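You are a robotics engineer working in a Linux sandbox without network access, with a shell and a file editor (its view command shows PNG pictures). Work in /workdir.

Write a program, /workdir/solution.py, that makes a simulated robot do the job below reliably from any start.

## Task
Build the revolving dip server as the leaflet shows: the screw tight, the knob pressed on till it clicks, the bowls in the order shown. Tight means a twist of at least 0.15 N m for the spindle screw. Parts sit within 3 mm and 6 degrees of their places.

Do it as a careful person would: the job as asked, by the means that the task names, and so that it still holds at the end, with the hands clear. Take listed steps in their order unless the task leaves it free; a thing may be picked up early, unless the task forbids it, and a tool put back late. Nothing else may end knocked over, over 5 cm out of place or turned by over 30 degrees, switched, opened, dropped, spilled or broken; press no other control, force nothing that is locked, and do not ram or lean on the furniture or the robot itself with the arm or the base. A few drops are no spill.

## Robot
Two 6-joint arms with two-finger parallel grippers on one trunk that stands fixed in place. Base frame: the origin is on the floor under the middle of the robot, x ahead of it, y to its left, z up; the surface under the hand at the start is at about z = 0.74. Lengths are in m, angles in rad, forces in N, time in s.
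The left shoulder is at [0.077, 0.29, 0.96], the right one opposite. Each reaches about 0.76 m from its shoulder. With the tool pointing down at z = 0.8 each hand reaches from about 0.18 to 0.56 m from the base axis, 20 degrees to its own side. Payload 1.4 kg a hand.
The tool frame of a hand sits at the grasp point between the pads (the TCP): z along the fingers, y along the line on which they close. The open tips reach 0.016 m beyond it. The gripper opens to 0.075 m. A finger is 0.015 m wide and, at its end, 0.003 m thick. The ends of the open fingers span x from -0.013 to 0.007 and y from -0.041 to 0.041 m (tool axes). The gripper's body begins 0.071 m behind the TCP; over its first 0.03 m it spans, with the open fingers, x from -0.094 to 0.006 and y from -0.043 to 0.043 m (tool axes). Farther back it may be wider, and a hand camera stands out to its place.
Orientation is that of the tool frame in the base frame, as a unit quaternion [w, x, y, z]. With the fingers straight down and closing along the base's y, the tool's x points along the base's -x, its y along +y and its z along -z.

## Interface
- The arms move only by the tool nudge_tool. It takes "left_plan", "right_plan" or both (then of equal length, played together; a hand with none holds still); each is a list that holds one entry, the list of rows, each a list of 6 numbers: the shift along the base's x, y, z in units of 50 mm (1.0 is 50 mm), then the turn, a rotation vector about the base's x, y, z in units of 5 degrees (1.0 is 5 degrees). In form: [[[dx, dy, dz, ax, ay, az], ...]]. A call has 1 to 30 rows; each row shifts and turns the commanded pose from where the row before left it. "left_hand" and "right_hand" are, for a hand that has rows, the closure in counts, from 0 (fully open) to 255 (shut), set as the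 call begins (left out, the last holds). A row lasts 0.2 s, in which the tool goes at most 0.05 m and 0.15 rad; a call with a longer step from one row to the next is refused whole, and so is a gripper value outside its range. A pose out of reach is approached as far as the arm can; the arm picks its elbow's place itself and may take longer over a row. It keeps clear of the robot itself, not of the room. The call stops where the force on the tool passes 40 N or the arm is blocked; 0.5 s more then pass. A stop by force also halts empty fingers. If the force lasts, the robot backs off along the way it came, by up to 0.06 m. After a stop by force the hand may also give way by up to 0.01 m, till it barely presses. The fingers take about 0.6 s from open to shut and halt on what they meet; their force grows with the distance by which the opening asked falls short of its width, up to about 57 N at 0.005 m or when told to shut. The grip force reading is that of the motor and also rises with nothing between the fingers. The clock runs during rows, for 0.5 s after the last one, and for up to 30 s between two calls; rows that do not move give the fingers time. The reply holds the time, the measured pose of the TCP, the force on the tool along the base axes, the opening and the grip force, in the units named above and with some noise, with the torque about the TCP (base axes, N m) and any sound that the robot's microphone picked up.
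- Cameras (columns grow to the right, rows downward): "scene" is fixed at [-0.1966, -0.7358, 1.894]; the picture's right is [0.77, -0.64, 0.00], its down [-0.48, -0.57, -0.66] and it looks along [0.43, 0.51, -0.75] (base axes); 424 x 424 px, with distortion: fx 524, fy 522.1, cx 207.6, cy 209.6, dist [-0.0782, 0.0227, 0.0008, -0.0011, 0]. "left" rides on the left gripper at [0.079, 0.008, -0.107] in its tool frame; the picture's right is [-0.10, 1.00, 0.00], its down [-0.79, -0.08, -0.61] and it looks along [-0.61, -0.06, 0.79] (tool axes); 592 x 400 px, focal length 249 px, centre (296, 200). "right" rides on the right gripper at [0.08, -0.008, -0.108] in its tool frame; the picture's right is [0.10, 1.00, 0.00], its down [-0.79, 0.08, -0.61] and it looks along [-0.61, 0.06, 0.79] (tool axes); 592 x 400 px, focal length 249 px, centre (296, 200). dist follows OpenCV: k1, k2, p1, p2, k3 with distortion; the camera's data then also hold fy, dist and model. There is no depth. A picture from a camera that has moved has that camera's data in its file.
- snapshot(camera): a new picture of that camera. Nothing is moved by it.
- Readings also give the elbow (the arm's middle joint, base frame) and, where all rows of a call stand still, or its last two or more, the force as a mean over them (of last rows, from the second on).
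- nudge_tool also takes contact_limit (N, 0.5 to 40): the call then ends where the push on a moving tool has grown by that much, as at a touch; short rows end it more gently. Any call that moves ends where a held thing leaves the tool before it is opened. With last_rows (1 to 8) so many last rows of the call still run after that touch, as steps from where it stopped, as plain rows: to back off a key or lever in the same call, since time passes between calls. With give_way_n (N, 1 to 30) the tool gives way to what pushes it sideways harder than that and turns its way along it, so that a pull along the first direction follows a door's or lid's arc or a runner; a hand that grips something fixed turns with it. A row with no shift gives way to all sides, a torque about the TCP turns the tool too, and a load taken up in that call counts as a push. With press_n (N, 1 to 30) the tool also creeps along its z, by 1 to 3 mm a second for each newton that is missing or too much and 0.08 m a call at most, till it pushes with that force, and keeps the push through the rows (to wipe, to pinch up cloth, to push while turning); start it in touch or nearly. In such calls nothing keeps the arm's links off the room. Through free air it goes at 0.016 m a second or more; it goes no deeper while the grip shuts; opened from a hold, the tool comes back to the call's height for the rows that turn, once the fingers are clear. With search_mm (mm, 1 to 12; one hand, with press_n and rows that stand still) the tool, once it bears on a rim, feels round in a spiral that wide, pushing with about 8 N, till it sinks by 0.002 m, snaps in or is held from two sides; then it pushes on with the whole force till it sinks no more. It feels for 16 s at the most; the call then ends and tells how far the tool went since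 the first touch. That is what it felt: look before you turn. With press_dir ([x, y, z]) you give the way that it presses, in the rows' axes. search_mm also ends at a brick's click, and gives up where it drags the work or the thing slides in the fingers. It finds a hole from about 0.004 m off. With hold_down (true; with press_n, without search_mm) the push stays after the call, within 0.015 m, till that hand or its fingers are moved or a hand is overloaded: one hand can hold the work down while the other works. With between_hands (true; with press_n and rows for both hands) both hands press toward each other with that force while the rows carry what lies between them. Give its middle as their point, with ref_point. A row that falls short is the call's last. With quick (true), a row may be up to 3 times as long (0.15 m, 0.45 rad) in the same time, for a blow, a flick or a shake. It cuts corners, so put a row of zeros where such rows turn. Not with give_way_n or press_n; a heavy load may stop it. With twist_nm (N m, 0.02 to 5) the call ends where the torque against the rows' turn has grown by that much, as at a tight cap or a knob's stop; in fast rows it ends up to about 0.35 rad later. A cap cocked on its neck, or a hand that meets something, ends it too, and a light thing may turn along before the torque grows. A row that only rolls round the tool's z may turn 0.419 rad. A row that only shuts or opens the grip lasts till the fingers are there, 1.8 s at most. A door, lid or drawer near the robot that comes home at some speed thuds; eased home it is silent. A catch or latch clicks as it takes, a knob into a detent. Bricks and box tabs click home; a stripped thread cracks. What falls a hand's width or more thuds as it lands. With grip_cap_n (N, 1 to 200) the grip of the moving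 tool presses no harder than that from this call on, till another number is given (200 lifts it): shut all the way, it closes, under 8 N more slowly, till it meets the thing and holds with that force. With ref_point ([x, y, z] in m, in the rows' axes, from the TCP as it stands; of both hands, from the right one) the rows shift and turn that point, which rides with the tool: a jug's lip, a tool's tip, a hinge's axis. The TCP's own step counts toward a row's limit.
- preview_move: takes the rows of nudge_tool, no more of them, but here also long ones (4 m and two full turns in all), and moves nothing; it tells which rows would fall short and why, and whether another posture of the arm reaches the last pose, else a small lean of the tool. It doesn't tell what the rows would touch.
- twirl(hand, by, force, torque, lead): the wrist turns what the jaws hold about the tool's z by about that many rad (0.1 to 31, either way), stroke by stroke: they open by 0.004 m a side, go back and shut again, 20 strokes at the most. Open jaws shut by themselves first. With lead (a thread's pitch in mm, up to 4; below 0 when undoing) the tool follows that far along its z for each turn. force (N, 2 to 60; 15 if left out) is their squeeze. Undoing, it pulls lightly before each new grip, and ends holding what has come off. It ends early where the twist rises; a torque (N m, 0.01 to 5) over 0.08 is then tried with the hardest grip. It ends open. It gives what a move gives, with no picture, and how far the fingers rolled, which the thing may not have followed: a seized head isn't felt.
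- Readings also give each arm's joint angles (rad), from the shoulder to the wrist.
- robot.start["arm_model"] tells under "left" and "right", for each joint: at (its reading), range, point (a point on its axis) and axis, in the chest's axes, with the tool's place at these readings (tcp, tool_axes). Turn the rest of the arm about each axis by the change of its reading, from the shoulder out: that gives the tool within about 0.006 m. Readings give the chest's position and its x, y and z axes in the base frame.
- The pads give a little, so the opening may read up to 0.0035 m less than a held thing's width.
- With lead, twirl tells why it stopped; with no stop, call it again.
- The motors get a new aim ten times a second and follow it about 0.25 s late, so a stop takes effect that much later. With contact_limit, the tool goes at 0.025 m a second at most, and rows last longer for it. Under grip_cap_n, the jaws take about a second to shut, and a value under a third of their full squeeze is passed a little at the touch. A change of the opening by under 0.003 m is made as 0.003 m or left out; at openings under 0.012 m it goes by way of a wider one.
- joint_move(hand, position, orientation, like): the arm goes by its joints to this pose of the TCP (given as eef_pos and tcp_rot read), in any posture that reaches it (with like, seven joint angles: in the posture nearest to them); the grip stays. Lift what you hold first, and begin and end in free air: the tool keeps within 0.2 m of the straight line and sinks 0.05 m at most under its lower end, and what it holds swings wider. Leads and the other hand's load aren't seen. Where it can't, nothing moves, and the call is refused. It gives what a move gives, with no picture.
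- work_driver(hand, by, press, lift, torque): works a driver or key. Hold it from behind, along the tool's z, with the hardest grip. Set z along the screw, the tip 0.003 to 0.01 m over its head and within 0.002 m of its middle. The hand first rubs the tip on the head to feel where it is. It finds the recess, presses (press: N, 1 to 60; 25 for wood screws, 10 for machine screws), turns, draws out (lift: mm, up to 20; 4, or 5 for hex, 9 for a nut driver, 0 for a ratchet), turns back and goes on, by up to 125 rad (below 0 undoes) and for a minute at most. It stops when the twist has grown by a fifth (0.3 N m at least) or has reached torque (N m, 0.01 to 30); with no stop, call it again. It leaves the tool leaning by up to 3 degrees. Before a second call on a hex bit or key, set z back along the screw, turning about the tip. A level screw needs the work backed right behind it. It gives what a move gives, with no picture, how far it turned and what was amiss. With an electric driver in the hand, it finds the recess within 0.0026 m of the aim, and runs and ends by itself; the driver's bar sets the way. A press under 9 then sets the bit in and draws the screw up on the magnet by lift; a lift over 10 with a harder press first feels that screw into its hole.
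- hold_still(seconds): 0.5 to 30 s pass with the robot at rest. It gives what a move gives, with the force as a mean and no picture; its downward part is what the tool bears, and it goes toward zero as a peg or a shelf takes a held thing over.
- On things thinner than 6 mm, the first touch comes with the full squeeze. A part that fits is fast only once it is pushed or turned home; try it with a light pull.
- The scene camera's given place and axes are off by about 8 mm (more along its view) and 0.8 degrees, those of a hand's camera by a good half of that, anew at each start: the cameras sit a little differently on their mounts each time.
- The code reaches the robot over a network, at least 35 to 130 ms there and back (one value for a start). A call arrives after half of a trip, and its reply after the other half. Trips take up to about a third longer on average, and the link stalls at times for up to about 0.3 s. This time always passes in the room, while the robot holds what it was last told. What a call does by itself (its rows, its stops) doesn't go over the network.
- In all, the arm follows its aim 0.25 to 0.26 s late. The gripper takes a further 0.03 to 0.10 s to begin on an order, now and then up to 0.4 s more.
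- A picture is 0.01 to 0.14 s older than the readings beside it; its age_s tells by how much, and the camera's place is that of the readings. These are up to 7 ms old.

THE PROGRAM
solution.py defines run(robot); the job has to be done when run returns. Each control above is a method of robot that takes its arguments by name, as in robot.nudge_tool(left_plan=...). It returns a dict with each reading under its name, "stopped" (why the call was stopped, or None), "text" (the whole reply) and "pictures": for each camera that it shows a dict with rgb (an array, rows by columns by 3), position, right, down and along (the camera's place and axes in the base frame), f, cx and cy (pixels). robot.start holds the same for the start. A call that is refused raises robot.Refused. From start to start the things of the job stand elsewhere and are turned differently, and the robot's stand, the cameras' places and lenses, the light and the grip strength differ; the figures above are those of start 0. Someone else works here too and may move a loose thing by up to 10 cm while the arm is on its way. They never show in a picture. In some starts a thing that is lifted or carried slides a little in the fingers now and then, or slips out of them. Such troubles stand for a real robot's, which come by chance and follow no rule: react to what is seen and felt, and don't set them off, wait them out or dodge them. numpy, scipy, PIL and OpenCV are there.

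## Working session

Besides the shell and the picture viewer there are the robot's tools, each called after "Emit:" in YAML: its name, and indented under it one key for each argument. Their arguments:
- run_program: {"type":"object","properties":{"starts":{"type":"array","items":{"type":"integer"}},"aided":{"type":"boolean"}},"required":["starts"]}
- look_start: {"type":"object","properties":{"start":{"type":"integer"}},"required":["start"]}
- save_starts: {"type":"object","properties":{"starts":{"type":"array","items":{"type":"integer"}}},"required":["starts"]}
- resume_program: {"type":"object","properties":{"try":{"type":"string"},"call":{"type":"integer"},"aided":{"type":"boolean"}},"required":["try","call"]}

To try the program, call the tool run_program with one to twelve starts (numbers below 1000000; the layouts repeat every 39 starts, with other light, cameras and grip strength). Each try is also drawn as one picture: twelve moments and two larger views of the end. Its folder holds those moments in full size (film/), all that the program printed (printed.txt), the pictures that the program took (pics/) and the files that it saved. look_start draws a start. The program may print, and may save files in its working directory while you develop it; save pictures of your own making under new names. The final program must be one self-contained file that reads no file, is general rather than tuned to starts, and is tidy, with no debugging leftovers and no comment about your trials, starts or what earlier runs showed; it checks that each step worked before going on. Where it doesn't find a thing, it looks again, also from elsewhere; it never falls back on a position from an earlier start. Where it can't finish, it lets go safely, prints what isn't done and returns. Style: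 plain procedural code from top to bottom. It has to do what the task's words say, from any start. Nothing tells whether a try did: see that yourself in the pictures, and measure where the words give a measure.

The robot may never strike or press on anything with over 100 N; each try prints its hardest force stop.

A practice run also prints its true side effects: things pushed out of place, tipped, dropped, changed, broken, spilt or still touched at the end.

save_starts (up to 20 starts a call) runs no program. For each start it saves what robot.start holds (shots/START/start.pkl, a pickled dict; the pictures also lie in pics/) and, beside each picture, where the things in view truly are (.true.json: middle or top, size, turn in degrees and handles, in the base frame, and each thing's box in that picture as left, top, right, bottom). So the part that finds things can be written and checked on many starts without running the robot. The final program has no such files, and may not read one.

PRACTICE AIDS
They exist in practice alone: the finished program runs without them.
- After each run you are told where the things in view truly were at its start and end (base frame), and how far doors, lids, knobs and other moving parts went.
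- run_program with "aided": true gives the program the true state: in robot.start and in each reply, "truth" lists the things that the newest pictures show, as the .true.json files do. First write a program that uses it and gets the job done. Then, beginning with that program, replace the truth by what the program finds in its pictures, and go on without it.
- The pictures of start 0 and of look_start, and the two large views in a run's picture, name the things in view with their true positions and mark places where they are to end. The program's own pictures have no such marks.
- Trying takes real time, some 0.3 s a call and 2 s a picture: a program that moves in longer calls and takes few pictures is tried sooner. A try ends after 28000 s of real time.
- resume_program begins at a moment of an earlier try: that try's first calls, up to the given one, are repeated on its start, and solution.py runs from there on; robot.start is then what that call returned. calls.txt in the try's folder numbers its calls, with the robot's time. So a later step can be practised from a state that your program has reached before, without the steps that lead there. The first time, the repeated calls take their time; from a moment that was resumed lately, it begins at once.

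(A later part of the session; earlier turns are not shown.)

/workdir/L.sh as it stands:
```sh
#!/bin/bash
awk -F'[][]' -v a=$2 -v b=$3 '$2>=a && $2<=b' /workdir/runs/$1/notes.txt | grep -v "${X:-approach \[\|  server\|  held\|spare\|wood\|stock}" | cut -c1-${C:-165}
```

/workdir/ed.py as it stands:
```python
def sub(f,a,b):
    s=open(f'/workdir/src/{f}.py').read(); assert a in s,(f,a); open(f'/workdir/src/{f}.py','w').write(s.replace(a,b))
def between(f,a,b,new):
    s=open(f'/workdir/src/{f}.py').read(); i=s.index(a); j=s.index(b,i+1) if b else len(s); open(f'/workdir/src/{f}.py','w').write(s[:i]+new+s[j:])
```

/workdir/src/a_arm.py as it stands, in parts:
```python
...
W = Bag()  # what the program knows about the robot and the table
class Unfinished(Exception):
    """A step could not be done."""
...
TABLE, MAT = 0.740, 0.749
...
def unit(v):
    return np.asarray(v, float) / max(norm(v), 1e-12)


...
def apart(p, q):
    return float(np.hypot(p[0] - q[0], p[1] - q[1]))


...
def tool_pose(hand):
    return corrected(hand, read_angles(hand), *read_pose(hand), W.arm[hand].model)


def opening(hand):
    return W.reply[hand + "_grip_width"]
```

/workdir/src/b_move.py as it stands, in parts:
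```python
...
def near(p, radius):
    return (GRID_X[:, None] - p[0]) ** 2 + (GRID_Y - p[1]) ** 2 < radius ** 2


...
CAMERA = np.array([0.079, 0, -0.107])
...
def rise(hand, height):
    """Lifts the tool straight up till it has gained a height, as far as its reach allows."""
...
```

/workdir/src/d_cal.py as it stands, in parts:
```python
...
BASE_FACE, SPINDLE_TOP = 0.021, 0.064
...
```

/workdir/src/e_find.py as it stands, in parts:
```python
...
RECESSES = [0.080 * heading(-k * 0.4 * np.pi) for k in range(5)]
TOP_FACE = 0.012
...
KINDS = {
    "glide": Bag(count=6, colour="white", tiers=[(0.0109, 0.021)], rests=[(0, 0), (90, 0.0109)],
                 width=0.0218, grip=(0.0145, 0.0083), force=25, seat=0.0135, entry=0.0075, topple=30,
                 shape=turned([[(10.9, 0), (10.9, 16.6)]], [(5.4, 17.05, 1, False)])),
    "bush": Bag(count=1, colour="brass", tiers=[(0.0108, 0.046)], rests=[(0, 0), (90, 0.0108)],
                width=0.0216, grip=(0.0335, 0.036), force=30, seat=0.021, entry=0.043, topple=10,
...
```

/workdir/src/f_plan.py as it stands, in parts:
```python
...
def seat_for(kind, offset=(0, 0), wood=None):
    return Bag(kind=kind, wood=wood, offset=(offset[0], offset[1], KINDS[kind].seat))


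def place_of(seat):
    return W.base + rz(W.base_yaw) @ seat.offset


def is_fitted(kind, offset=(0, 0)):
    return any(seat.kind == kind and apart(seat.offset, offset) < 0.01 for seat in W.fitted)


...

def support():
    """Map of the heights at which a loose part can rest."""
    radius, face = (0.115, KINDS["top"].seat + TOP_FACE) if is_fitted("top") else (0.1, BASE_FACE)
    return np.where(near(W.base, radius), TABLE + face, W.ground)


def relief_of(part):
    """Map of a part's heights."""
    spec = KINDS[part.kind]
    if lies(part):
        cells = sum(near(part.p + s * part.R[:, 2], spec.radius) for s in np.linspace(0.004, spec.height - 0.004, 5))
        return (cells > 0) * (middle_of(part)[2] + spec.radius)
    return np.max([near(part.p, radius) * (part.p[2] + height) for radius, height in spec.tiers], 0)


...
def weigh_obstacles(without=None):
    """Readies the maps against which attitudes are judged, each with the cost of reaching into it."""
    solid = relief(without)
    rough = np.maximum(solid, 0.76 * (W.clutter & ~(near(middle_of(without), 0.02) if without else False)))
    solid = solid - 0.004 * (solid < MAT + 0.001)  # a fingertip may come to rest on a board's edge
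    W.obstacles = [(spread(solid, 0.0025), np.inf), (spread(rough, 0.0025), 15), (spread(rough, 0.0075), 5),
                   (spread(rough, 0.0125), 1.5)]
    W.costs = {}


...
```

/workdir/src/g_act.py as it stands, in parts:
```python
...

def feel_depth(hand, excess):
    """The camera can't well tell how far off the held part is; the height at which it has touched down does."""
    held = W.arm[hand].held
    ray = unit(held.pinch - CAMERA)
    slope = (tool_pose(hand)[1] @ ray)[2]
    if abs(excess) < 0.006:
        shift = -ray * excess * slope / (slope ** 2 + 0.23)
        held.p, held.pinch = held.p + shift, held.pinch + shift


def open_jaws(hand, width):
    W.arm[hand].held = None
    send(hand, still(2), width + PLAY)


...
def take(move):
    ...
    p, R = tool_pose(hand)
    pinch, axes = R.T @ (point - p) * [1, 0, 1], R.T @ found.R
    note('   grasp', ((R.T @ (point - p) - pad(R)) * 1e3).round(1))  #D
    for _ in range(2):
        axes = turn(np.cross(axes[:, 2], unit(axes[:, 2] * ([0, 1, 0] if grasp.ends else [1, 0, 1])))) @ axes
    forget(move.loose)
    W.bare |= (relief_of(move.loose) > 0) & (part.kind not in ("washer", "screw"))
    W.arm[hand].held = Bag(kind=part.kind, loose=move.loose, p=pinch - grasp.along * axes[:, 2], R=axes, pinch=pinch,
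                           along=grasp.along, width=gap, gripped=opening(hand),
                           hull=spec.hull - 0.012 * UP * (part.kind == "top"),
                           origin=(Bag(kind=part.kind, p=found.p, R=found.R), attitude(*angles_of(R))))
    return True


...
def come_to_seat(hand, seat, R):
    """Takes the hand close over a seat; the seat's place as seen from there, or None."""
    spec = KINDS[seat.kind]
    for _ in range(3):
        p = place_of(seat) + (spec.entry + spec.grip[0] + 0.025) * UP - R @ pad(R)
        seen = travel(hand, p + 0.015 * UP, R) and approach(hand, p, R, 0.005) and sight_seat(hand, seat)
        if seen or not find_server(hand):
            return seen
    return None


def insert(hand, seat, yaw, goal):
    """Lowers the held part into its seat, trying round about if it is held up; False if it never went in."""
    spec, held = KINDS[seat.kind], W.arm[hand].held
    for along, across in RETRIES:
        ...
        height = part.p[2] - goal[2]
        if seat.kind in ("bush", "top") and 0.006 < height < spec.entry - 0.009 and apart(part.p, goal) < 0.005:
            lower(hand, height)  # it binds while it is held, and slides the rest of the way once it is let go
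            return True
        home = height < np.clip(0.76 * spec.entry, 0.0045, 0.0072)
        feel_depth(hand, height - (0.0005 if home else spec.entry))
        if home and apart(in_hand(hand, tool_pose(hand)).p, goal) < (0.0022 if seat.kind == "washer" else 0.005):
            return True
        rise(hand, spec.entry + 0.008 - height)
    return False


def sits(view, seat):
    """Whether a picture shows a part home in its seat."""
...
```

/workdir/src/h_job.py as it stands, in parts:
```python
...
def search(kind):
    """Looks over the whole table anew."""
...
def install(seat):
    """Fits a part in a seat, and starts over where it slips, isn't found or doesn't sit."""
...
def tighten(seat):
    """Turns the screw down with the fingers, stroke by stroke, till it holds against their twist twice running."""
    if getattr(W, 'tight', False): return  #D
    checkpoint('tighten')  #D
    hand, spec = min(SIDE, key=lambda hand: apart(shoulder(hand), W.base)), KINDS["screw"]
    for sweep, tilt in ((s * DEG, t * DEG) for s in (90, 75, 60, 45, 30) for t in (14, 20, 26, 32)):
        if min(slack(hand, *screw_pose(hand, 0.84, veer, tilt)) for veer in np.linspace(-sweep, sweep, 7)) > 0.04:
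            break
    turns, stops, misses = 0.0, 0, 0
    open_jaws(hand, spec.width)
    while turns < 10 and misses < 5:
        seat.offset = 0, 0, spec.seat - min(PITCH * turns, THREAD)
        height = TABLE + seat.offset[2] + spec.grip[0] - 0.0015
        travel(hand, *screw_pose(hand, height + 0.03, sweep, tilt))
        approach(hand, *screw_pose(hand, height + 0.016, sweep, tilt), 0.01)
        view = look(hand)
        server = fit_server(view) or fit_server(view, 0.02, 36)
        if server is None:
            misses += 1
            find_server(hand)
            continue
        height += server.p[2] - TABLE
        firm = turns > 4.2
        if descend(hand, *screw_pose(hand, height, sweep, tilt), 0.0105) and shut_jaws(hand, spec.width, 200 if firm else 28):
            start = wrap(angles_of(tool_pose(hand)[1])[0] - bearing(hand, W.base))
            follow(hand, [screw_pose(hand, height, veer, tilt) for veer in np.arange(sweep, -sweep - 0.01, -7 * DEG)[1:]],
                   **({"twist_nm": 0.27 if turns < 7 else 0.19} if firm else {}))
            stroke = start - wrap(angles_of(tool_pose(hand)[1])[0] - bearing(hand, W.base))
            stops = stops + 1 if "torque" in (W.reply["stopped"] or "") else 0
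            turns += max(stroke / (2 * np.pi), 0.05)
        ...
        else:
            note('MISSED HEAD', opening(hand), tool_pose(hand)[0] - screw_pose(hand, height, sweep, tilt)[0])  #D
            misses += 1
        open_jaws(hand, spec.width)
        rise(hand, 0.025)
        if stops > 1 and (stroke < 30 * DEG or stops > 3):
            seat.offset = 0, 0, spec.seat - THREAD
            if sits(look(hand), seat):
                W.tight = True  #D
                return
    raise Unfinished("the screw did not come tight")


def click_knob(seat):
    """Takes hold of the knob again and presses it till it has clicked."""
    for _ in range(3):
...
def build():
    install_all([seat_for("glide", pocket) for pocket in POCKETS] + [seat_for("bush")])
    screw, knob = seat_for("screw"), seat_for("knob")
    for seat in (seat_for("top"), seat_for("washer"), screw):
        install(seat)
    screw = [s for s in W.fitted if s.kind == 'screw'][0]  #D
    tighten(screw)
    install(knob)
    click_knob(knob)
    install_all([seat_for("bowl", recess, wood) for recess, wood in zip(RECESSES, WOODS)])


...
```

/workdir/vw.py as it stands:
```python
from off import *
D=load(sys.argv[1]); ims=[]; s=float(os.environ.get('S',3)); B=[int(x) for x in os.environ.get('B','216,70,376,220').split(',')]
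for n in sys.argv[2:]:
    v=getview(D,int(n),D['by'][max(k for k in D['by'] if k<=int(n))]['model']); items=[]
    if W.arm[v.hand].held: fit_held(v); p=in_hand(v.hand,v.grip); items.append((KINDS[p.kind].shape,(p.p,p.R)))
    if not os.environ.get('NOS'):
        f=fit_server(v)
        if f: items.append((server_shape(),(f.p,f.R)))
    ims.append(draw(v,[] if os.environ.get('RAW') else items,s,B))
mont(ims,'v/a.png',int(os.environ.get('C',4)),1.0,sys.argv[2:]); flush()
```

```bash
cd /workdir && X="approach\|server" ./L.sh 027_start83 441 501 | cut -c1-170; S=4 B=236,90,356,230 C=5 NOS=1 python3 vw.py 027_start83 502 513 533 537 542 >/dev/null
```

```text
[441]    sits 0.88 53 1.00 [-0.1 -0.4  1.1] [ 0.025 -0.023 -0.001]
[441]    released washer err [ 3.5  2.3 -0.4] tilt 0 2 z [0.805, 0.814]
[441] ===== 10 screw t=605 mem 376 cpu 87
[441] move screw right 27.6 [ 0.366 -0.138  0.752] [58. 30. 45. 30.  0.] [0.312 0.192 0.743]
[446]    refind 0.92 35 [ 1.7  3.6 -0.4] [79. 58.]
[446]    refind screw err [ 5.6  0.5 -0. ] tilt 79 79 z [0.744, 0.765]
[452]    shut right [ 375.7 -121.4  765.4] F [-0.3, -0.8, 1.6] w 0.0119 gf 21.7000
[452]    grasp [-1.4 -0.1 -0.8]
[456]    held 0.82 14 [-0.1  0.3  0.6] [-0.051  0.04  -0.036] [0.5 0.9 0.8]
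[456]    lifted screw err [ 5.7 -1.3  0. ] tilt 80 80 z [0.767, 0.787]
[464] move screw left 9.3 [0.312 0.192 0.743] [ 45. -30. -30.  50.   0.] None
[471]    refind 0.97 42 [1.8 0.8 0.1] [79. 46.]
[471]    refind screw err [1.7 1.6 0.4] tilt 79 79 z [0.735, 0.756]
[476]    shut left [333.2 213.1 758. ] F [1.7, 0.2, 2.0] w 0.0119 gf 21.4000
[476]    grasp [ 0.  -0.5  0.3]
[479]    held 1.00 33 [ 0.  -0.   0.8] [-0.005 -0.002  0.018] [0.2 0.2 1.4]
[479]    lifted screw err [2.5 0.8 1.5] tilt 80 80 z [0.75, 0.771]
[483]    held 0.97 32 [-0.1 -0.9  0.6] [ 0.     0.004 -0.003] [0.7 0.5 0.2]
[487]    held 0.97 30 [ 0.1  0.  -0.1] [-0.003 -0.005 -0.002] [0.8 0.6 0.3]
[487]    hover screw err [3.3 1.9 0.7] tilt 1 1 z [0.82, 0.846] believed [ 1.2  0.3 17.3] true [ 1.9 -0.2 16.6]
[489]    lowered left [410.  60. 842.] F [-2.7, 0.4, 5.2] w 0.0119 gf 21.5000
[491]    held 0.82 9 [0.4 0.1 1.7] [-0.006 -0.007 -0.001] [1.  0.8 0.3]
[491]    lowered screw err [ 6.2 -0.5 -1.6] tilt 21 3 z [0.811, 0.842] believed [ 8.8 -5.5  9.5] true [ 7.3 -3.6 11. ]
[498]    held 0.79 23 [-0.7  0.1  0.7] [-0.037 -0.025 -0.002] [0.8 0.6 0.4]
[498]    hover screw err [ 5.   0.9 -0.3] tilt 24 3 z [0.817, 0.848] believed [-0.7  1.  16. ] true [-0.8  1.3 16.3]
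```

View /workdir/v/a.png

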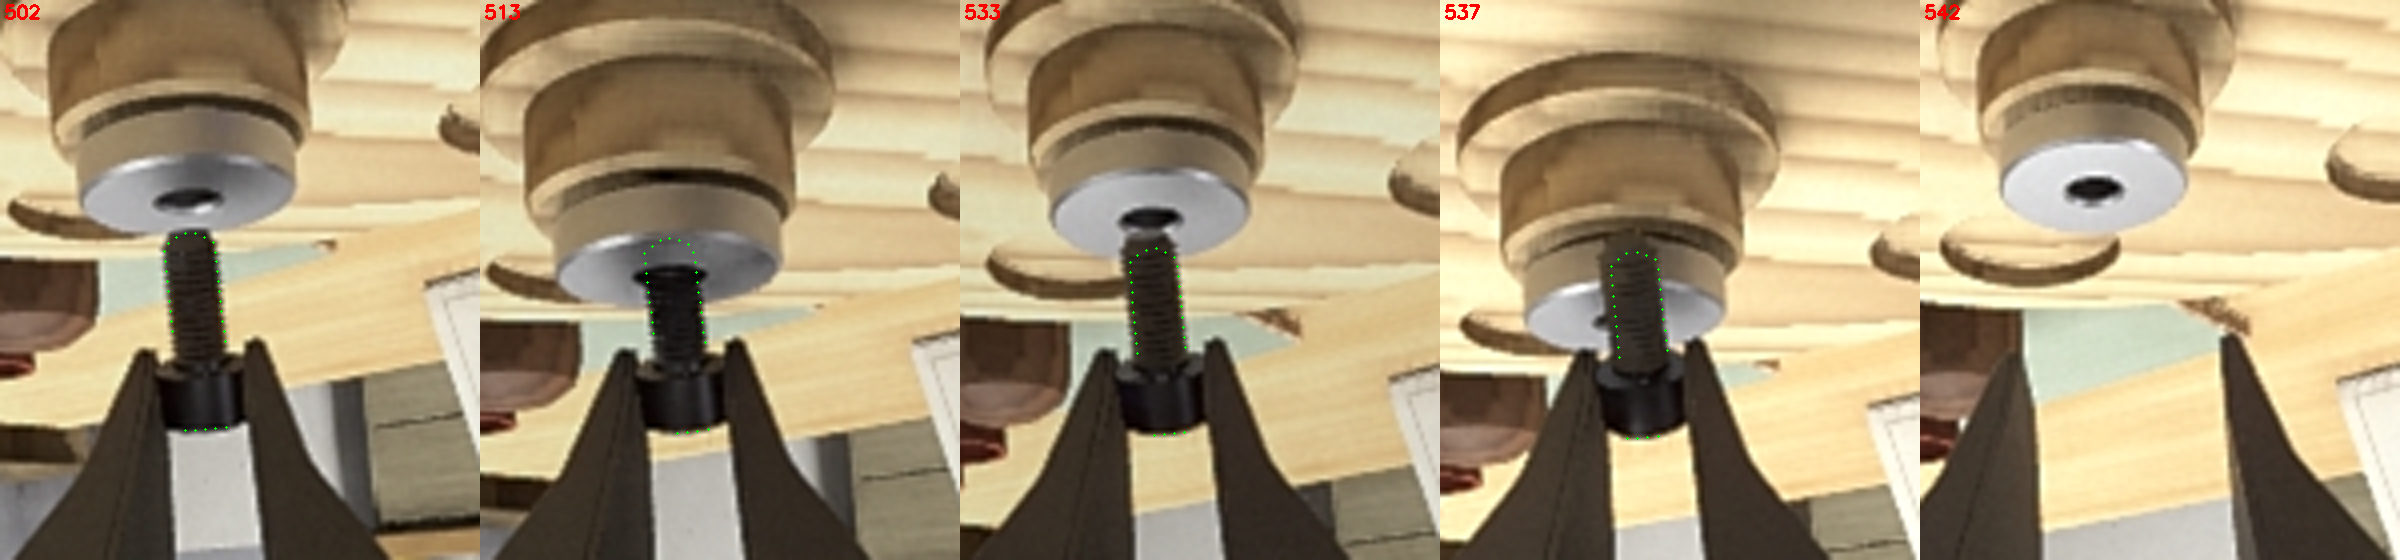

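```bash
cd /workdir && cat > scr.py <<'E'
import re,glob,sys
for f in sorted(glob.glob('runs/'+sys.argv[1]+'/notes.txt')):
    L=open(f).read().split('\n'); out=[]; on=False; hov=None
    for i,l in enumerate(L):
        m=re.match(r'\[(\d+)\] move screw (\w+) (\S+) \[[^\]]*\] \[([^\]]*)\] None',l)
        if m: a=m[4].split(); tk='%s take %s put %s c%s'%(m[2][0],a[1],a[3],m[3]); on=True; first=True
        m=re.search(r'hover screw .*tilt (\d+) .*true \[([^\]]*)\]',l)
        if m: hov='%.1f'%(sum(float(x)**2 for x in m[2].split()[:2])**.5)
        m=re.search(r'lowered screw .*tilt (\d+) .*true \[([^\]]*)\]',l)
        if m:
            if first: out.append('| '+tk); first=False
            out.append('h%s>z%s/t%s'%(hov,m[2].split()[2],m[1]))
        if 'released screw' in l: out.append('SITS '+' '.join(L[i-1].split()[2:5]))
    T=[i for i,l in enumerate(L) if 'knob t=' in l]
    if T and 'sits' in L[T[0]-1]: out.append('END '+' '.join(L[T[0]-1].split()[2:5]))
    if out: print(f[6:8]+'_'+f.split('start')[1].split('/')[0],' '.join(out)[:230])
E
python3 scr.py '02[0-7]*'; N=60 python3 rep.py '027*' | cut -c1-420
```

```text
21_34 | r take 50. put -30. c34.1 h0.2>z1.8/t0 h0.8>z1.8/t0 h0.8>z2./t0 h3.4>z2.5/t2 h3.1>z13.1/t2 h1.3>z1.9/t0 h1.5>z1.9/t0 h4.9>z14.4/t2 | r take 15. put 15. c1.7 h1.2>z1.8/t0 SITS 0.68 17 0.03 END 0.92 23 0.35
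22_17 | r take 20. put 20. c3.0 h3.0>z0.6/t0 SITS 1.00 24 0.47 END 0.91 20 0.22
22_21 | r take -20. put 60. c11.1 h1.5>z1.5/t0 SITS 0.80 24 0.61 END 1.00 22 0.25
22_3 | l take 45. put -35. c10.1 h0.3>z0.9/t1 SITS 0.78 18 0.00 END 1.00 21 0.27
22_30 | r take -15. put 65. c11.6 h1.6>z0.5/t0 SITS 0.87 26 0.74 END 1.00 22 0.32
23_27 | r take 50. put -30. c33.5 h1.0>z1.1/t0 SITS 0.84 21 0.00 END 0.86 19 0.23
23_32 | r take -30. put 50. c10.0 h1.3>z-0.7/t0 SITS 1.00 28 0.39 END 0.86 18 0.22
24_13 | r take -20. put 60. c31.7 h0.8>z-0.4/t0 SITS 0.97 28 0.79 END 1.00 22 0.10
24_24 | r take -30. put 50. c8.9 h1.1>z1.4/t0 SITS 0.93 28 0.18 END 0.57 13 0.32
24_30 | r take -15. put 65. c14.6 h0.4>z-0.3/t0 SITS 0.77 23 0.13 END 0.82 18 0.24
24_35 | r take 45. put -35. c10.7 h1.6>z1.2/t0 SITS 0.91 21 0.00 END 0.71 15 0.28
25_1 | r take -30. put 50. c11.6 h1.2>z0.5/t0 SITS 1.00 28 0.14 END 0.96 22 0.18
25_11 | l take -30. put 50. c8.9 h1.0>z-0.6/t0 SITS 0.68 19 0.49 END 0.82 18 0.26
25_26 | r take 45. put -35. c33.3 h0.7>z0.1/t0 SITS 0.68 17 0.00 END 0.91 20 0.22
25_36 | r take -20. put 60. c11.7 h0.9>z0.4/t0 SITS 0.76 22 0.76 END 1.00 22 0.25
25_7 | r take -25. put 55. c11.4 h6.7>z8.2/t12 h5.1>z12.9/t12 h7.4>z11.4/t12 h3.3>z12.3/t14 h7.1>z5./t13 h4.6>z12.3/t15 h10.3>z4./t20 h4.9>z12.5/t21 | r take -30. put 50. c10.9 h1.1>z0.7/t0 SITS 0.93 26 0.18 END 1.00 21 0.19
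26_15 | l take -30. put 50. c9.0 h0.9>z-2./t0 SITS 0.93 26 -0.05 END 0.59 13 0.29
26_19 | l take -35. put 45. c9.2 h1.8>z-0.4/t0 SITS 0.92 24 0.25 END 1.00 21 0.17
26_23 | r take -20. put 60. c11.6 h1.2>z1.3/t0 SITS 0.97 29 0.70 END 1.00 22 0.16
26_38 | r take 45. put -35. c11.7 h1.8>z0.9/t0 h0.8>z1./t0 h1.4>z1./t0 h1.6>z1.1/t0 END 0.81 17 -0.04
26_9 | r take 45. put -35. c10.8 h1.0>z0.8/t0 SITS 0.78 18 0.00 END 0.95 21 0.26
27_78 | r take -20. put 60. c10.4 h1.3>z0.7/t0 SITS 0.90 26 0.63 END 1.00 22 0.21
27_80 | l take 45. put -35. c10.0 h3.2>z-3.3/t0 SITS 0.88 22 0.00 END 0.96 23 0.14
27_82 | l take 45. put -35. c31.1 h1.0>z-0.7/t0 SITS 0.88 22 0.00 END 1.00 22 0.29
27_83 | l take -30. put 50. c9.3 h1.9>z11./t21 h2.6>z4./t30 h4.4>z4.9/t35 h10.0>z5./t43 SITS 0.20 5 0.07
27_84 | r take -15. put 65. c14.2 h0.4>z1./t0 SITS 0.81 25 0.28 END 0.96 22 0.21
027_start78 | The dip server is built. | [809] 100s strokes ['91', '52', '66', '7'] 5.96 snap
     392:stage screw 
027_start80 | The dip server is built. | [1183] 133s strokes ['173', '173', '125', '2'] 7.37 snap
     117:dragged [0.4132 0.0537 0.74 ] [0.4139 0.0494 0; 140:SLIPPED glide [0.4944 0.0574 0.7708]; 416:stage screw; 421:stage screw; 426:stage screw; 431:stage screw; 436:stage screw; 852:retry bowl; 862:retry bowl; 887:retry bowl; 982:retry bowl; 997:retry bowl; 1006:retry bowl; 1026:retry bowl; 1041:retry bowl; 1061:retry bowl; 1075:retry bowl; 1089:EMPTY [('bowl', ([0.025, 0.076, 0.042]))]; 1089:SEARCH bowl 
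027_start82 | The dip server is built. | [1010] 103s strokes ['173', '87', '90', '30'] 6.39 snap
     117:dragged [0.382 0.0788 0.74 ] [0.3807 0.0804 0.; 224:retry glide; 443:retry washer; 452:retry washer; 893:retry bowl; 918:retry bowl; 931:retry bowl; 946:retry bowl; 968:NOT IN bowl 
027_start83 | Not done: the screw did not come tight | [607] 96s strokes []  
     116:dragged [0.4067 0.059 0.74 ] [0.4038 0.0627 0.; 427:retry washer; 436:retry washer; 441:stage screw; 513:retry screw; 526:retry screw; 537:retry screw; 561:MISSED HEAD 0.0000 [-0.0011 0.0012 -0.0021]; 571:MISSED HEAD 0.0000 [-0.0009 0.0011 -0.0012]; 583:MISSED HEAD 0.0004 [ 0.0003 0.0011 -0.0011]; 593:MISSED HEAD 0.0000 [-0.0009 0.0007 -0.0009]; 603:MISSED HEAD 0.0000 [-0.0009 0.0016 -0.0022] 
027_start84 | The dip server is built. | [842] 93s strokes ['58', '76', '7', '8'] 6.07 snap
     120:dragged [0.3442 0.0987 0.74 ] [0.3509 0.1029 0; 713:!  ["right : row 5 (row 5:  meet the robot's body; short by 0.003 m an; 715:!  ["right : row 1 (row 1:  meet the robot's body; short by 0.004 m an 
```

```bash
cd /workdir && ./L.sh 027_start80 955 1183 | grep "hover\|lowered bowl\|NOT\|move\|sits\|released\|EMPTY\|lifted" | cut -c1-140 | head -48; echo; ./L.sh 027_start82 865 1000 | grep "hover\|lowered bowl\|NOT\|move\|lifted" | cut -c1-140
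```

```text
[959]    hover bowl err [ 2.6  7.8 -0.5] tilt 1 1 z [0.792, 0.823] believed [ 3.9 -1.1 11.8] true [ 4.4 -2.6 12.3]
[964]    hover bowl err [ 2.4  7.9 -0.4] tilt 0 1 z [0.789, 0.82] believed [-3.4 -1.4  8.9] true [-2.7 -3.   9.3]
[967]    lowered bowl err [ 3.2  7.6 -1.7] tilt 1 2 z [0.786, 0.817] believed [-0.7  1.5  5.7] true [-0.9  0.3  7.4]
[973]    hover bowl err [ 3.5  7.3 -0.8] tilt 0 1 z [0.791, 0.821] believed [-1.7  2.8  9.9] true [-2.5  0.9 10.8]
[978]    hover bowl err [ 2.6  7.1 -0.5] tilt 0 1 z [0.793, 0.823] believed [-0.9 -0.3 11.1] true [ 0.2 -1.8 11.6]
[982]    lowered bowl err [ 3.3  7.3 -0.7] tilt 0 1 z [0.785, 0.815] believed [4.2 2.  3.2] true [ 2.6 -1.1  3.9]
[990]    hover bowl err [ 4.9  8.3 -1.6] tilt 0 0 z [0.793, 0.824] believed [-1.4 -3.  12.1] true [-2.1 -4.  13.7]
[993]    hover bowl err [ 5.3  8.4 -1.4] tilt 0 0 z [0.794, 0.824] believed [ 1.1  1.1 12.4] true [-0.1 -0.1 13.7]
[997]    lowered bowl err [ 5.   8.4 -2. ] tilt 1 1 z [0.785, 0.816] believed [5.  3.6 3.2] true [2.3 1.2 5.2]
[1002]    hover bowl err [ 7.3  9.9 -1.7] tilt 0 0 z [0.794, 0.824] believed [-1.6 -1.  11.5] true [-6.7 -5.  13.2]
[1006]    lowered bowl err [ 6.9 10.7 -2.4] tilt 1 1 z [0.786, 0.817] believed [3.8 1.  4.3] true [-2.8 -2.8  6.8]
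[1013]    hover bowl err [10.  12.8 -3.2] tilt 2 2 z [0.792, 0.825] believed [-1.7  0.4 10.6] true [-11.5  -5.4  13.8]
[1018]    hover bowl err [ 9.9 11.7 -2.9] tilt 1 1 z [0.797, 0.828] believed [-1.6  2.3 15.3] true [-8.3 -2.9 18.2]
[1022]    hover bowl err [ 9.9 13.2 -2.4] tilt 0 1 z [0.795, 0.825] believed [-1.   0.4 12.8] true [-7.2 -5.8 15.1]
[1026]    lowered bowl err [10.6 12.8 -3.1] tilt 1 1 z [0.786, 0.817] believed [3.  4.3 4. ] true [-4.  -1.5  7.1]
[1034]    hover bowl err [13.6 14.7 -3.6] tilt 3 2 z [0.793, 0.826] believed [-1.3 -1.2 10.6] true [-10.5  -8.5  14.3]
[1037]    hover bowl err [14.  15.4 -3.8] tilt 2 1 z [0.793, 0.825] believed [ 0.3 -1.1 10.4] true [-9.2 -9.2 14.2]
[1041]    lowered bowl err [14.1 15.5 -4.1] tilt 2 1 z [0.786, 0.818] believed [9.  1.2 3.1] true [-5.2 -7.4  7.2]
[1047]    hover bowl err [15.6 16.  -4. ] tilt 3 2 z [0.794, 0.828] believed [-4.4  2.2 11.8] true [-15.5  -6.5  15.8]
[1052]    hover bowl err [15.3 16.6 -4. ] tilt 2 0 z [0.794, 0.826] believed [ 0.7 -0.1 10.7] true [-10.1  -9.3  14.8]
[1057]    hover bowl err [15.1 16.1 -4.1] tilt 1 0 z [0.794, 0.825] believed [ 2.3  1.9 11.4] true [-8.2 -7.3 15.4]
[1061]    lowered bowl err [15.1 16.5 -4. ] tilt 1 1 z [0.786, 0.817] believed [4.1 4.1 4.1] true [-7.  -5.3  8.1]
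[1068]    hover bowl err [17.2 18.  -3.9] tilt 2 0 z [0.793, 0.825] believed [-4.  -0.5 11.2] true [-17.2 -11.5  15.1]
[1071]    hover bowl err [17.4 18.  -3.9] tilt 2 0 z [0.795, 0.827] believed [-3.4 -1.6 12.7] true [-16.1 -12.3  16.6]
[1075]    lowered bowl err [17.3 18.2 -4.6] tilt 1 1 z [0.786, 0.817] believed [-1.3  0.8  3. ] true [-13.9 -10.1   7.6]
[1080]    sits 0.51 29 0.50 [-0.8  1.1  0.2] [-0.024  0.041 -0.   ]
[1080]    released bowl err [18.9 19.1 -4.9] tilt 0 1 z [0.787, 0.817]
[1083]    sits 0.93 80 1.00 [0.5 0.3 0.2] [-0.006 -0.01   0.   ]
[1083]    sits 0.90 127 0.98 [-0.8  0.2 -0.4] [-0.003 -0.007  0.005]
[1083]    sits 0.94 161 1.00 [ 0.5 -0.6  0.4] [-0.002  0.    -0.004]
[1083]    sits 0.90 66 0.98 [ 0.2 -0.   0. ] [-0.002  0.003  0.002]
[1083]    sits 0.47 44 0.81 [-2.6  0.9 -4.6] [-0.017  0.004 -0.002]
[1086]    sits 0.17 16 0.11 [-0.6  0.4  1.7] [ 0.    -0.019  0.   ]
[1089]    sits 0.23 21 0.29 [-0.1 -1.2 -1.3] [ 0.01   0.015 -0.   ]
[1089] EMPTY [('bowl', ([0.025, 0.076, 0.042]))]
[1147] move bowl left 1.4 [0.464 0.096 0.787] [ 15.  10. -15.  10.   0.] None
[1162]    lifted bowl err [3.1 7.1 1.1] tilt 2 2 z [0.809, 0.841]
[1170]    hover bowl err [2.7 8.3 0.8] tilt 1 0 z [0.791, 0.822] believed [ 1.3 -0.3 11.8] true [ 3.  -1.3 11. ]
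[1174]    lowered bowl err [ 4.7  7.1 -0.4] tilt 1 0 z [0.781, 0.811] believed [ 1.8 -0.8 -0.3] true [ 1.4 -0.8  0.2]
[1179]    sits 0.92 151 0.97 [ 0.7 -0.2 -0.7] [-0.004 -0.005 -0.   ]
[1179]    released bowl err [4.3 7.2 0.1] tilt 0 0 z [0.781, 0.811]
[1182]    sits 0.95 104 1.00 [ 0.5  0.2 -0.6] [-0.007 -0.003 -0.004]
[1182]    sits 0.90 62 0.89 [-0.4 -0.2 -0.5] [-0.003  0.007 -0.001]
[1182]    sits 0.88 157 1.00 [ 0.4  0.1 -0.4] [-0.001 -0.004 -0.001]
[1182]    sits 0.94 131 1.00 [0.  0.4 0.2] [-0.002  0.008  0.006]
[1182]    sits 0.93 83 0.97 [ 0.4  0.  -0. ] [ 0.003 -0.001  0.002]

[868]    hover bowl err [-17.7   1.2   0.3] tilt 0 0 z [0.793, 0.824] believed [-0.4  0.4 12.3] true [-1.  -0.2 12. ]
[872]    lowered bowl err [-16.6   2.6  -1.1] tilt 2 2 z [0.784, 0.816] believed [2.4 2.8 4.1] true [-0.2 -0.5  5.2]
[878]    hover bowl err [-17.2   1.6  -0.4] tilt 7 6 z [0.792, 0.829] believed [-2.4 -2.2 15. ] true [-3.3 -2.8 15.4]
[881]    hover bowl err [-17.9   1.3  -0. ] tilt 1 1 z [0.791, 0.822] believed [-2.8 -0.7 11.4] true [-2.4 -0.3 11.4]
[886]    hover bowl err [-17.5   0.7   0.1] tilt 1 1 z [0.79, 0.82] believed [-0.6 -2.5  9.7] true [-0.5 -1.4  9.5]
[889]    hover bowl err [-17.5   0.9   0.2] tilt 1 0 z [0.792, 0.822] believed [-0.8  0.1 11.4] true [-0.4  0.8 11.2]
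[893]    lowered bowl err [-15.8   1.6  -0.9] tilt 1 1 z [0.785, 0.816] believed [3.  3.3 3.3] true [0.9 2.1 4.2]
[899]    hover bowl err [-17.7   1.7  -0.5] tilt 1 1 z [0.794, 0.825] believed [-1.8 -2.1 14.2] true [-2.1 -3.6 14.7]
[904]    hover bowl err [-17.4   1.1   0.2] tilt 0 0 z [0.791, 0.821] believed [-1.6  0.3 10.1] true [-1.4  0.7  9.9]
[909]    hover bowl err [-17.8   1.3   0. ] tilt 0 1 z [0.792, 0.823] believed [ 2.   0.6 11.1] true [ 1.  -0.4 11.1]
[914]    hover bowl err [-17.9   1.1  -0.2] tilt 1 1 z [0.798, 0.83] believed [ 3.   2.6 17.5] true [ 2.2  1.8 17.8]
[918]    lowered bowl err [-15.6   3.5  -1.8] tilt 1 1 z [0.785, 0.816] believed [4.1 4.8 2.8] true [1.  1.8 4.6]
[924]    hover bowl err [-17.8   0.8  -0.5] tilt 0 1 z [0.796, 0.826] believed [-3.2 -4.9 15.4] true [-3.4 -5.6 15.9]
[927]    hover bowl err [-17.7   1.6  -0.2] tilt 0 0 z [0.794, 0.824] believed [-0.6 -0.5 12.6] true [-0.5 -2.5 12.9]
[931]    lowered bowl err [-13.1   8.   -3.9] tilt 6 2 z [0.78, 0.815] believed [ 6.9  7.8 -1.3] true [ 0.6 -0.1  2.6]
[938]    hover bowl err [-15.1   4.   -0.8] tilt 1 1 z [0.791, 0.822] believed [-5.7 -3.1  9.9] true [-7.8 -6.4 10.7]
[942]    hover bowl err [-15.1   3.9  -1.3] tilt 1 1 z [0.792, 0.824] believed [-1.   0.6 11.1] true [-3.  -3.7 12.4]
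[946]    lowered bowl err [-13.9   5.7  -2.1] tilt 9 1 z [0.781, 0.819] believed [3.8 4.  2.3] true [-1.  -2.7  4.4]
[953]    hover bowl err [-13.7   7.   -2. ] tilt 10 1 z [0.79, 0.829] believed [-1.5 -4.4 11.3] true [-5.  -9.  13.4]
[958]    hover bowl err [-13.8   7.4  -2.2] tilt 9 1 z [0.79, 0.828] believed [ 0.3  0.2 11.2] true [-3.  -5.  13.4]
[963]    hover bowl err [-11.5  11.   -5.5] tilt 10 5 z [0.79, 0.828] believed [4.6 3.4 8. ] true [-2.1 -7.4 13.5]
[968]    hover bowl err [-14.4   8.2  -3.5] tilt 5 2 z [0.795, 0.831] believed [-3.2 -6.5 13.8] true [ -5.7 -12.3  17.4]
[968] NOT IN bowl
[974] move bowl left 2.3 [ 0.374 -0.11   0.749] [-45.  20. -30.  20.   0.] None
[990]    lifted bowl err [-15.6   0.    1.7] tilt 1 1 z [0.771, 0.802]
[997]    hover bowl err [-16.2   1.4   0.7] tilt 0 1 z [0.793, 0.823] believed [-1.   0.7 12. ] true [-0.9  0.6 11.3]
```

```bash
cd /workdir && X="zzz" ./L.sh 027_start82 835 895 | grep -v "spare\|refind" | cut -c1-150; X="zzz" ./L.sh 027_start80 925 983 | grep "move\|approach\|lowered" | cut -c1-120 | tr '\n' ' ' | sed 's/  */ /g'; S=2 B=176,50,416,290 C=4 python3 vw.py 027_start82 868 872 893 931 >/dev/null
```

```text
[837]    server 0.78 244 [ 0.3 -0.8  1.4] [-0.    -0.002  0.   ] [0.1 0.1 0.1]
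[837]    sits 0.91 127 1.00 [ 0.3  0.1 -0.4] [-0.004 -0.001  0.004]
[837]    released bowl err [-16.    5.4   2. ] tilt 0 0 z [0.781, 0.811]
[837] ===== 17 bowl t=1256 mem 378 cpu 97
[837] move bowl right 7.1 [ 0.489 -0.198  0.75 ] [-75.  30.  60.  30.   0.] None
[840]    approach [-0.2  1.  -0.6]
[843]    approach [-0.2  0.4  0.6]
[846]    shut right [ 487.1 -190.2  779.1] F [-0.9, 0.0, 1.9] w 0.0524 gf 18.3000
[846]    grasp [-0.8  1.  -2.9]
[850]    held 0.74 98 [ 0.3  0.2 -0.1] [ 0.009  0.004 -0.001] [0.1 0.3 0.1]
[850]    lifted bowl err [-16.6  -1.9   2.2] tilt 1 2 z [0.77, 0.802]
[853]    approach [ 0.7 -2.1  0.8]
[855]    held 0.82 107 [-0.1 -0.6 -0.1] [ 0.004 -0.002 -0.001] [0.1 0.2 0.1]
[855]    server 0.81 188 [-1.3 -0.1 -0.7] [-0.002  0.003  0.004] [0.1 0.1 0.1]
[856]    approach [-1.9 -0.4 -0.6]
[857]    approach [ 1.6 -0.6  1.4]
[858]    approach [-1.3  1.2 -0.9]
[860]    held 0.83 90 [0.4 0.4 0.1] [ 0.002 -0.001 -0.001] [0.2 0.3 0.1]
[860]    server 0.79 147 [ 0.4  0.5 -0.7] [-0.004 -0.    -0.004] [0.1 0.1 0.1]
[860]    hover bowl err [-17.3   1.6   0.7] tilt 0 1 z [0.791, 0.822] believed [-1.9 -0.9 11.3] true [-1.7 -0.3 10.5]
[861]    approach [-0.3 -1.4 -0.8]
[862]    approach [-0.1 -0.   1.3]
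[864]    held 0.80 85 [-0.1 -0.2 -0.2] [-0.    -0.001 -0.   ] [0.2 0.3 0.1]
[864]    server 0.54 105 [-1.5 -1.8 -0.5] [ 0.003 -0.     0.02 ] [0.1 0.1 0.1]
[864]    hover bowl err [-17.7   0.9  -0.6] tilt 0 0 z [0.793, 0.824] believed [ 2.7  1.4 12.2] true [ 1.9  0.8 12.8]
[865]    approach [ 1.9 -0.1  1.6]
[866]    approach [0.6 0.6 0.1]
[868]    held 0.83 90 [-0.1  0.1 -0. ] [-0.     0.002 -0.001] [0.2 0.3 0.1]
[868]    server 0.54 106 [ 0.2  0.3 -0.7] [ 0.002 -0.002 -0.   ] [0.1 0.1 0.1]
[868]    hover bowl err [-17.7   1.2   0.3] tilt 0 0 z [0.793, 0.824] believed [-0.4  0.4 12.3] true [-1.  -0.2 12. ]
[870]    lowered right [393.3 155.3 814.3] F [0.7, 0.8, 4.0] w 0.0524 gf 17.7000
[872]    held 0.75 61 [ 0.3  0.8 -0.4] [-0.028  0.025  0.   ] [0.3 0.7 0.3]
[872]    server 0.53 84 [-0.8 -1.3  0.1] [-0.022  0.008  0.006] [0.1 0.2 0.1]
[872]    lowered bowl err [-16.6   2.6  -1.1] tilt 2 2 z [0.784, 0.816] believed [2.4 2.8 4.1] true [-0.2 -0.5  5.2]
[875]    approach [-2.4 -1.1 -3.3]
[876]    approach [0.2 0.3 1.9]
[878]    held 0.95 103 [-0.6 -1.8  2.3] [ 0.084 -0.068 -0.001] [0.2 0.3 0.1]
[878]    server 0.54 108 [ 1.1  1.7 -1. ] [ 0.001 -0.003 -0.008] [0.1 0.2 0.1]
[878]    hover bowl err [-17.2   1.6  -0.4] tilt 7 6 z [0.792, 0.829] believed [-2.4 -2.2 15. ] true [-3.3 -2.8 15.4]
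[879]    approach [-0.5  0.8 -0.5]
[881]    held 0.94 108 [ 0.2  0.  -0. ] [ 0.001 -0.002  0.   ] [0.2 0.2 0.1]
[881]    server 0.74 156 [ 0.5  0.6 -0.6] [-0.004  0.003 -0.014] [0.1 0.1 0.1]
[881]    hover bowl err [-17.9   1.3  -0. ] tilt 1 1 z [0.791, 0.822] believed [-2.8 -0.7 11.4] true [-2.4 -0.3 11.4]
[882]    approach [1.7 0.2 1.4]
[883]    approach [-1.4  0.4 -3.8]
[884]    approach [-2.  -1.2 -2.4]
[886]    held 0.95 100 [-0.1  0.2 -0. ] [-0.     0.001  0.001] [0.2 0.3 0.2]
[886]    server 0.75 155 [ 0.1  0.2 -0.6] [-0.005  0.002 -0.001] [0.1 0.1 0.1]
[886]    hover bowl err [-17.5   0.7   0.1] tilt 1 1 z [0.79, 0.82] believed [-0.6 -2.5  9.7] true [-0.5 -1.4  9.5]
[887]    approach [-0.3  0.7 -0.3]
[889]    held 0.91 100 [ 0.3 -0.4  0.1] [ 0.  0. -0.] [0.2 0.3 0.2]
[889]    server 0.74 154 [ 0.4 -0.3 -0.5] [-0.003  0.003  0.002] [0.1 0.1 0.1]
[889]    hover bowl err [-17.5   0.9   0.2] tilt 1 0 z [0.792, 0.822] believed [-0.8  0.1 11.4] true [-0.4  0.8 11.2]
[891]    lowered right [394.8 155.  815.1] F [1.3, 2.0, 5.0] w 0.0524 gf 16.8000
[893]    held 0.90 79 [ 0.5  1.6 -0.9] [ 0.007 -0.004  0.   ] [0.3 0.5 0.2]
[893]    server 0.60 104 [-1.  -1.1 -1.1] [ 0.005 -0.001  0.013] [0.1 0.1 0.1]
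[893]    lowered bowl err [-15.8   1.6  -0.9] tilt 1 1 z [0.785, 0.816] believed [3.  3.3 3.3] true [0.9 2.1 4.2]
[925] move bowl right 8.0 [ 0.525 -0.237 0.749] [-75. 35. 30. 35. 0.] None [928] approach [0.8 1.4 0.6] [931] approach [ 1.6 0.8 -0.4] [932] approach [-0.5 -0.8 1. ] [942] approach [-1.6 -4. -0.6] [945] approach [-0.7 1.9 0.7] [946] approach [ 2.4 -1.4 2. ] [947] approach [-3.1 0.4 -3.1] [950] approach [ 1. -0.7 0.4] [951] approach [-1.3 -1. -2.5] [952] approach [-0.7 -0.3 2.2] [955] approach [ 0.8 1.7 -0.8] [956] approach [-0.1 -1. 2. ] [957] approach [-0.4 -1.3 0.1] [960] approach [-1. -0.7 0.3] [961] approach [ 2.6 -0.9 2.3] [962] approach [-2.8 1.1 -3. ] [965] lowered right [471.6 105. 814.2] F [0.5, -2.0, 2.4] w 0.0530 gf 17.2000 [967] lowered bowl err [ 3.2 7.6 -1.7] tilt 1 2 z [0.786, 0.817] believed [-0.7 1.5 5.7] true [-0.9 0.3 7.4] [971] approach [ 0.3 -0.6 -1.6] [974] approach [-0.5 2.3 2.2] [975] approach [-0.5 -2.5 -1.4] [976] approach [-0.4 0.2 0.2] [980] lowered right [475.3 102. 812.3] F [-1.6, 0.6, 2.5] w 0.0526 gf 17.4000 [982] lowered bowl err [ 3.3 7.3 -0.7] tilt 0 1 z [0.785, 0.815] believed [4.2 2. 3.2] true [ 2.6 -1.1 3.9] 
```

View /workdir/v/a.png

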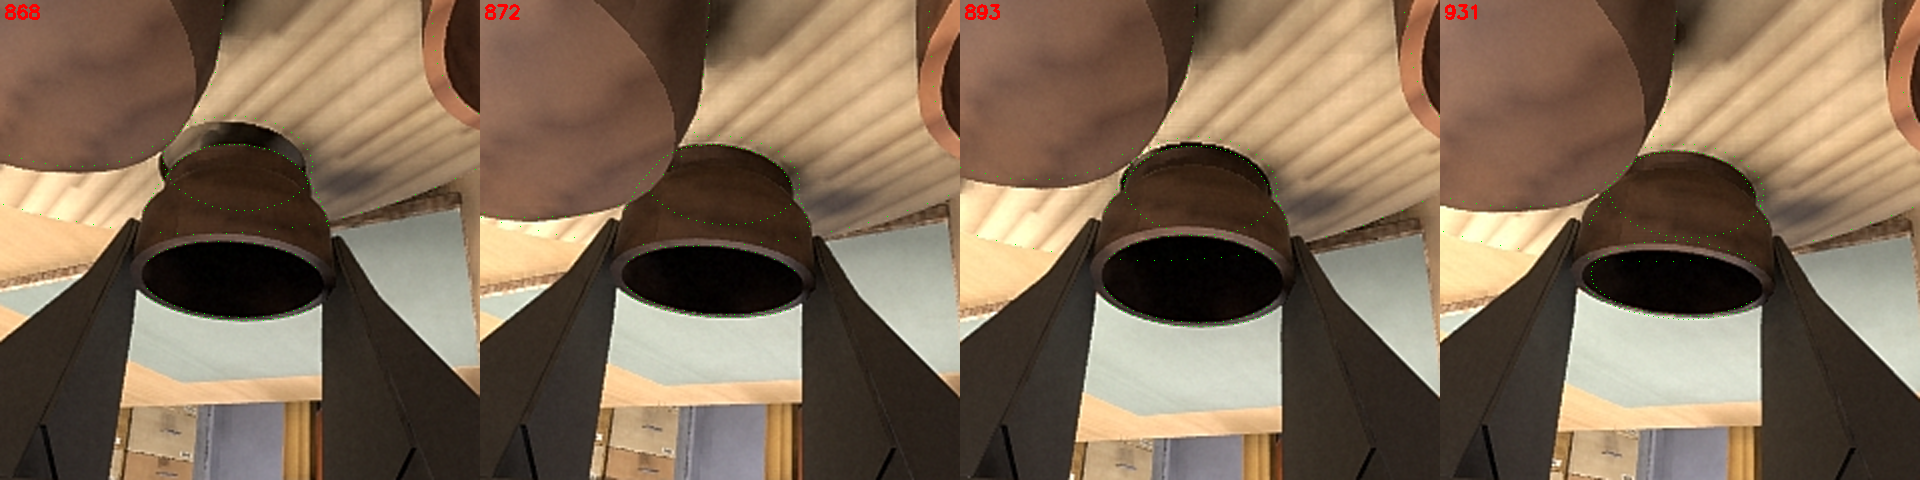

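```bash
cd /workdir && python3 - <<'E'
from ed import *
between('g_act','def feel_depth','def open_jaws','''def feel_depth(hand, excess):
    """The camera can't well tell how far off a small held part is; the height at which it has touched down does."""
    held = W.arm[hand].held
    ray = unit(held.pinch - CAMERA)
    slope = (tool_pose(hand)[1] @ ray)[2]
    if abs(excess) < 0.006 and KINDS[held.kind].radius < 0.02:
        felt = np.clip(held.felt - excess * slope / (slope ** 2 + 0.23), -0.004, 0.004)
        shift = ray * (felt - held.felt)
        held.p, held.pinch, held.felt = held.p + shift, held.pinch + shift, felt


''')
sub('g_act',"along=grasp.along, width=gap, gripped=opening(hand),","along=grasp.along, width=gap, gripped=opening(hand), felt=0.0,")
sub('g_act',"""        rise(hand, spec.entry + 0.008 - height)
    return False
""","""        rise(hand, spec.entry + 0.008 - height)
        if seat.kind == "screw" and apart(part.p, goal + offset) > 0.004:
            return False  # it has been levered round in the fingers and has to be taken anew
    return False
""")
between('f_plan','def support','def relief_of','''def support():
    """Map of the heights at which a loose part can rest."""
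    if not is_fitted("top"):
        return np.where(near(W.base, 0.1), TABLE + BASE_FACE, W.ground)
    recesses = sum(near(place_of(seat_for("bowl", recess)), 0.0216) for recess in RECESSES)
    face = np.where(recesses, KINDS["bowl"].seat, KINDS["top"].seat + TOP_FACE)
    return np.where(near(W.base, 0.115), TABLE + face, W.ground)


''')
sub('f_plan',"""    solid = solid - 0.004 * (solid < MAT + 0.001)  # a fingertip may come to rest on a board's edge
""","""    rims = (solid < MAT + 0.001) | is_fitted("top") & (solid == support())
    solid = solid - 0.005 * rims  # a fingertip may come to rest on the edge of a board or a recess
""")
sub('h_job','''    """Turns the screw down with the fingers, stroke by stroke, till it holds against their twist twice running."""
    if getattr(W, 'tight', False): return  #D
''','''    """Turns the screw down with the fingers till it holds against their twist twice running; False if it isn't there."""
    if getattr(W, 'tight', False): return True  #D
''')
sub('h_job',"turns, stops, misses = 0.0, 0, 0","turns, stops, misses, absent = 0.0, 0, 0, 0")
sub('h_job',"""            misses += 1
        open_jaws(hand, spec.width)
        rise(hand, 0.025)
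""","""            misses, absent = misses + 1, absent + (opening(hand) < 0.003)
        open_jaws(hand, spec.width)
        rise(hand, 0.025)
        if absent > 1:
            return False
""")
sub('h_job',"""                W.tight = True  #D
                return
    raise Unfinished("the screw did not come tight")
""","""                W.tight = True  #D
                return True
    raise Unfinished("the screw did not come tight")


def fasten():
    """Sets the screw in and tightens it; starts over if it has fallen out."""
    for _ in range(3):
        seat = seat_for("screw")
        install(seat)
        seat = [s for s in W.fitted if s.kind == 'screw'][0]  #D
        if tighten(seat):
            return
        W.fitted.remove(seat)
        W.stale = True
    raise Unfinished("the screw did not stay in the spindle")
""")
between('h_job','    screw, knob = seat_for("screw"), seat_for("knob")','    install(knob)','''    install(seat_for("top"))
    install(seat_for("washer"))
    fasten()
    knob = seat_for("knob")
''')
E
cat src/x5.py src/x6.py | cut -c1-200; cat src/xf.py; grep -n "class Bag" -A8 src/a_arm.py
```

```text
def job(robot):
    W.tag = 'begin'; begin(robot)
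    W.tag = 'find'; first = find_base()
    for h in (first, [k for k in SIDE if k != first][0]):
        W.tag = 'cal'
        calibrate_arm(h, [(.25, 0, 0), (.22, 60, 0), (.22, -60, 0), (.24, 0, 30), (.2, -30, 10)])
        W.tag = 'survey'
        for x, y in ((.6, .15), (.43, .15), (.26, .15), (.26, .41), (.43, .41), (.6, .41)):
            target = np.array([x, y * SIDE[h], TABLE])
            overlook(h, target, .36, -bearing(h, target))
        park(h)
    note(W.base, true('base'))
def run(robot): dev_run(robot, job)
def job(robot):
    begin(robot)
    rng = np.random.default_rng(1); out = []
    for hand in SIDE:
        W.ground = None
        travel(hand, np.array([0.3, 0.2 * SIDE[hand], 0.93]), attitude(0, 0))
        k = 0
        while k < 170:
            p = np.array([rng.uniform(.15, .36), SIDE[hand] * rng.uniform(-.12, .5), rng.uniform(.77, .92)])
            R = attitude(bearing(hand, p) + rng.uniform(-105, 105) * DEG, rng.uniform(-35, 65) * DEG)
            if slack(hand, p, R) < 0.03: continue
            w = p - R @ [ASIDE, 0, HAND]
            if min(np.hypot(*w[:2]), (p + hand_points(.04) @ R.T)[:, 0].min() + 0.1) > 0.27: continue
            k += 1
            way = arc(hand, tool_pose(hand), (p, R), 0)
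            way = way[::max(1, len(way) // 10)] + [(p, R)]
            last, rows = W.arm[hand].command, []
            for g in way:
                g = forward(hand, inverse(hand, *g)); rows += [np.r_[g[0] - last[0], turn_vector(g[1] @ last[1].T)]]; last = g
            r = robot.r.preview_move(**{hand + '_plan': [[[float(v) for v in np.r_[r[:3] / 0.05, r[3:] / (5 * DEG)]] for r in rows]]})
            out.append((hand, p, R, len(rows), r['text']))
        park(hand)
    pickle.dump(out, open('prev.pkl', 'wb'))
def run(robot): dev_run(robot, job)
def run(robot): dev_run(robot, _run)
    ""","""                W.tight = True  #D
        ^^^^^^^^^^^^^^^^^^^^^^^^^^^^^^^^^^^^^
SyntaxError: invalid syntax. Perhaps you forgot a comma?
```

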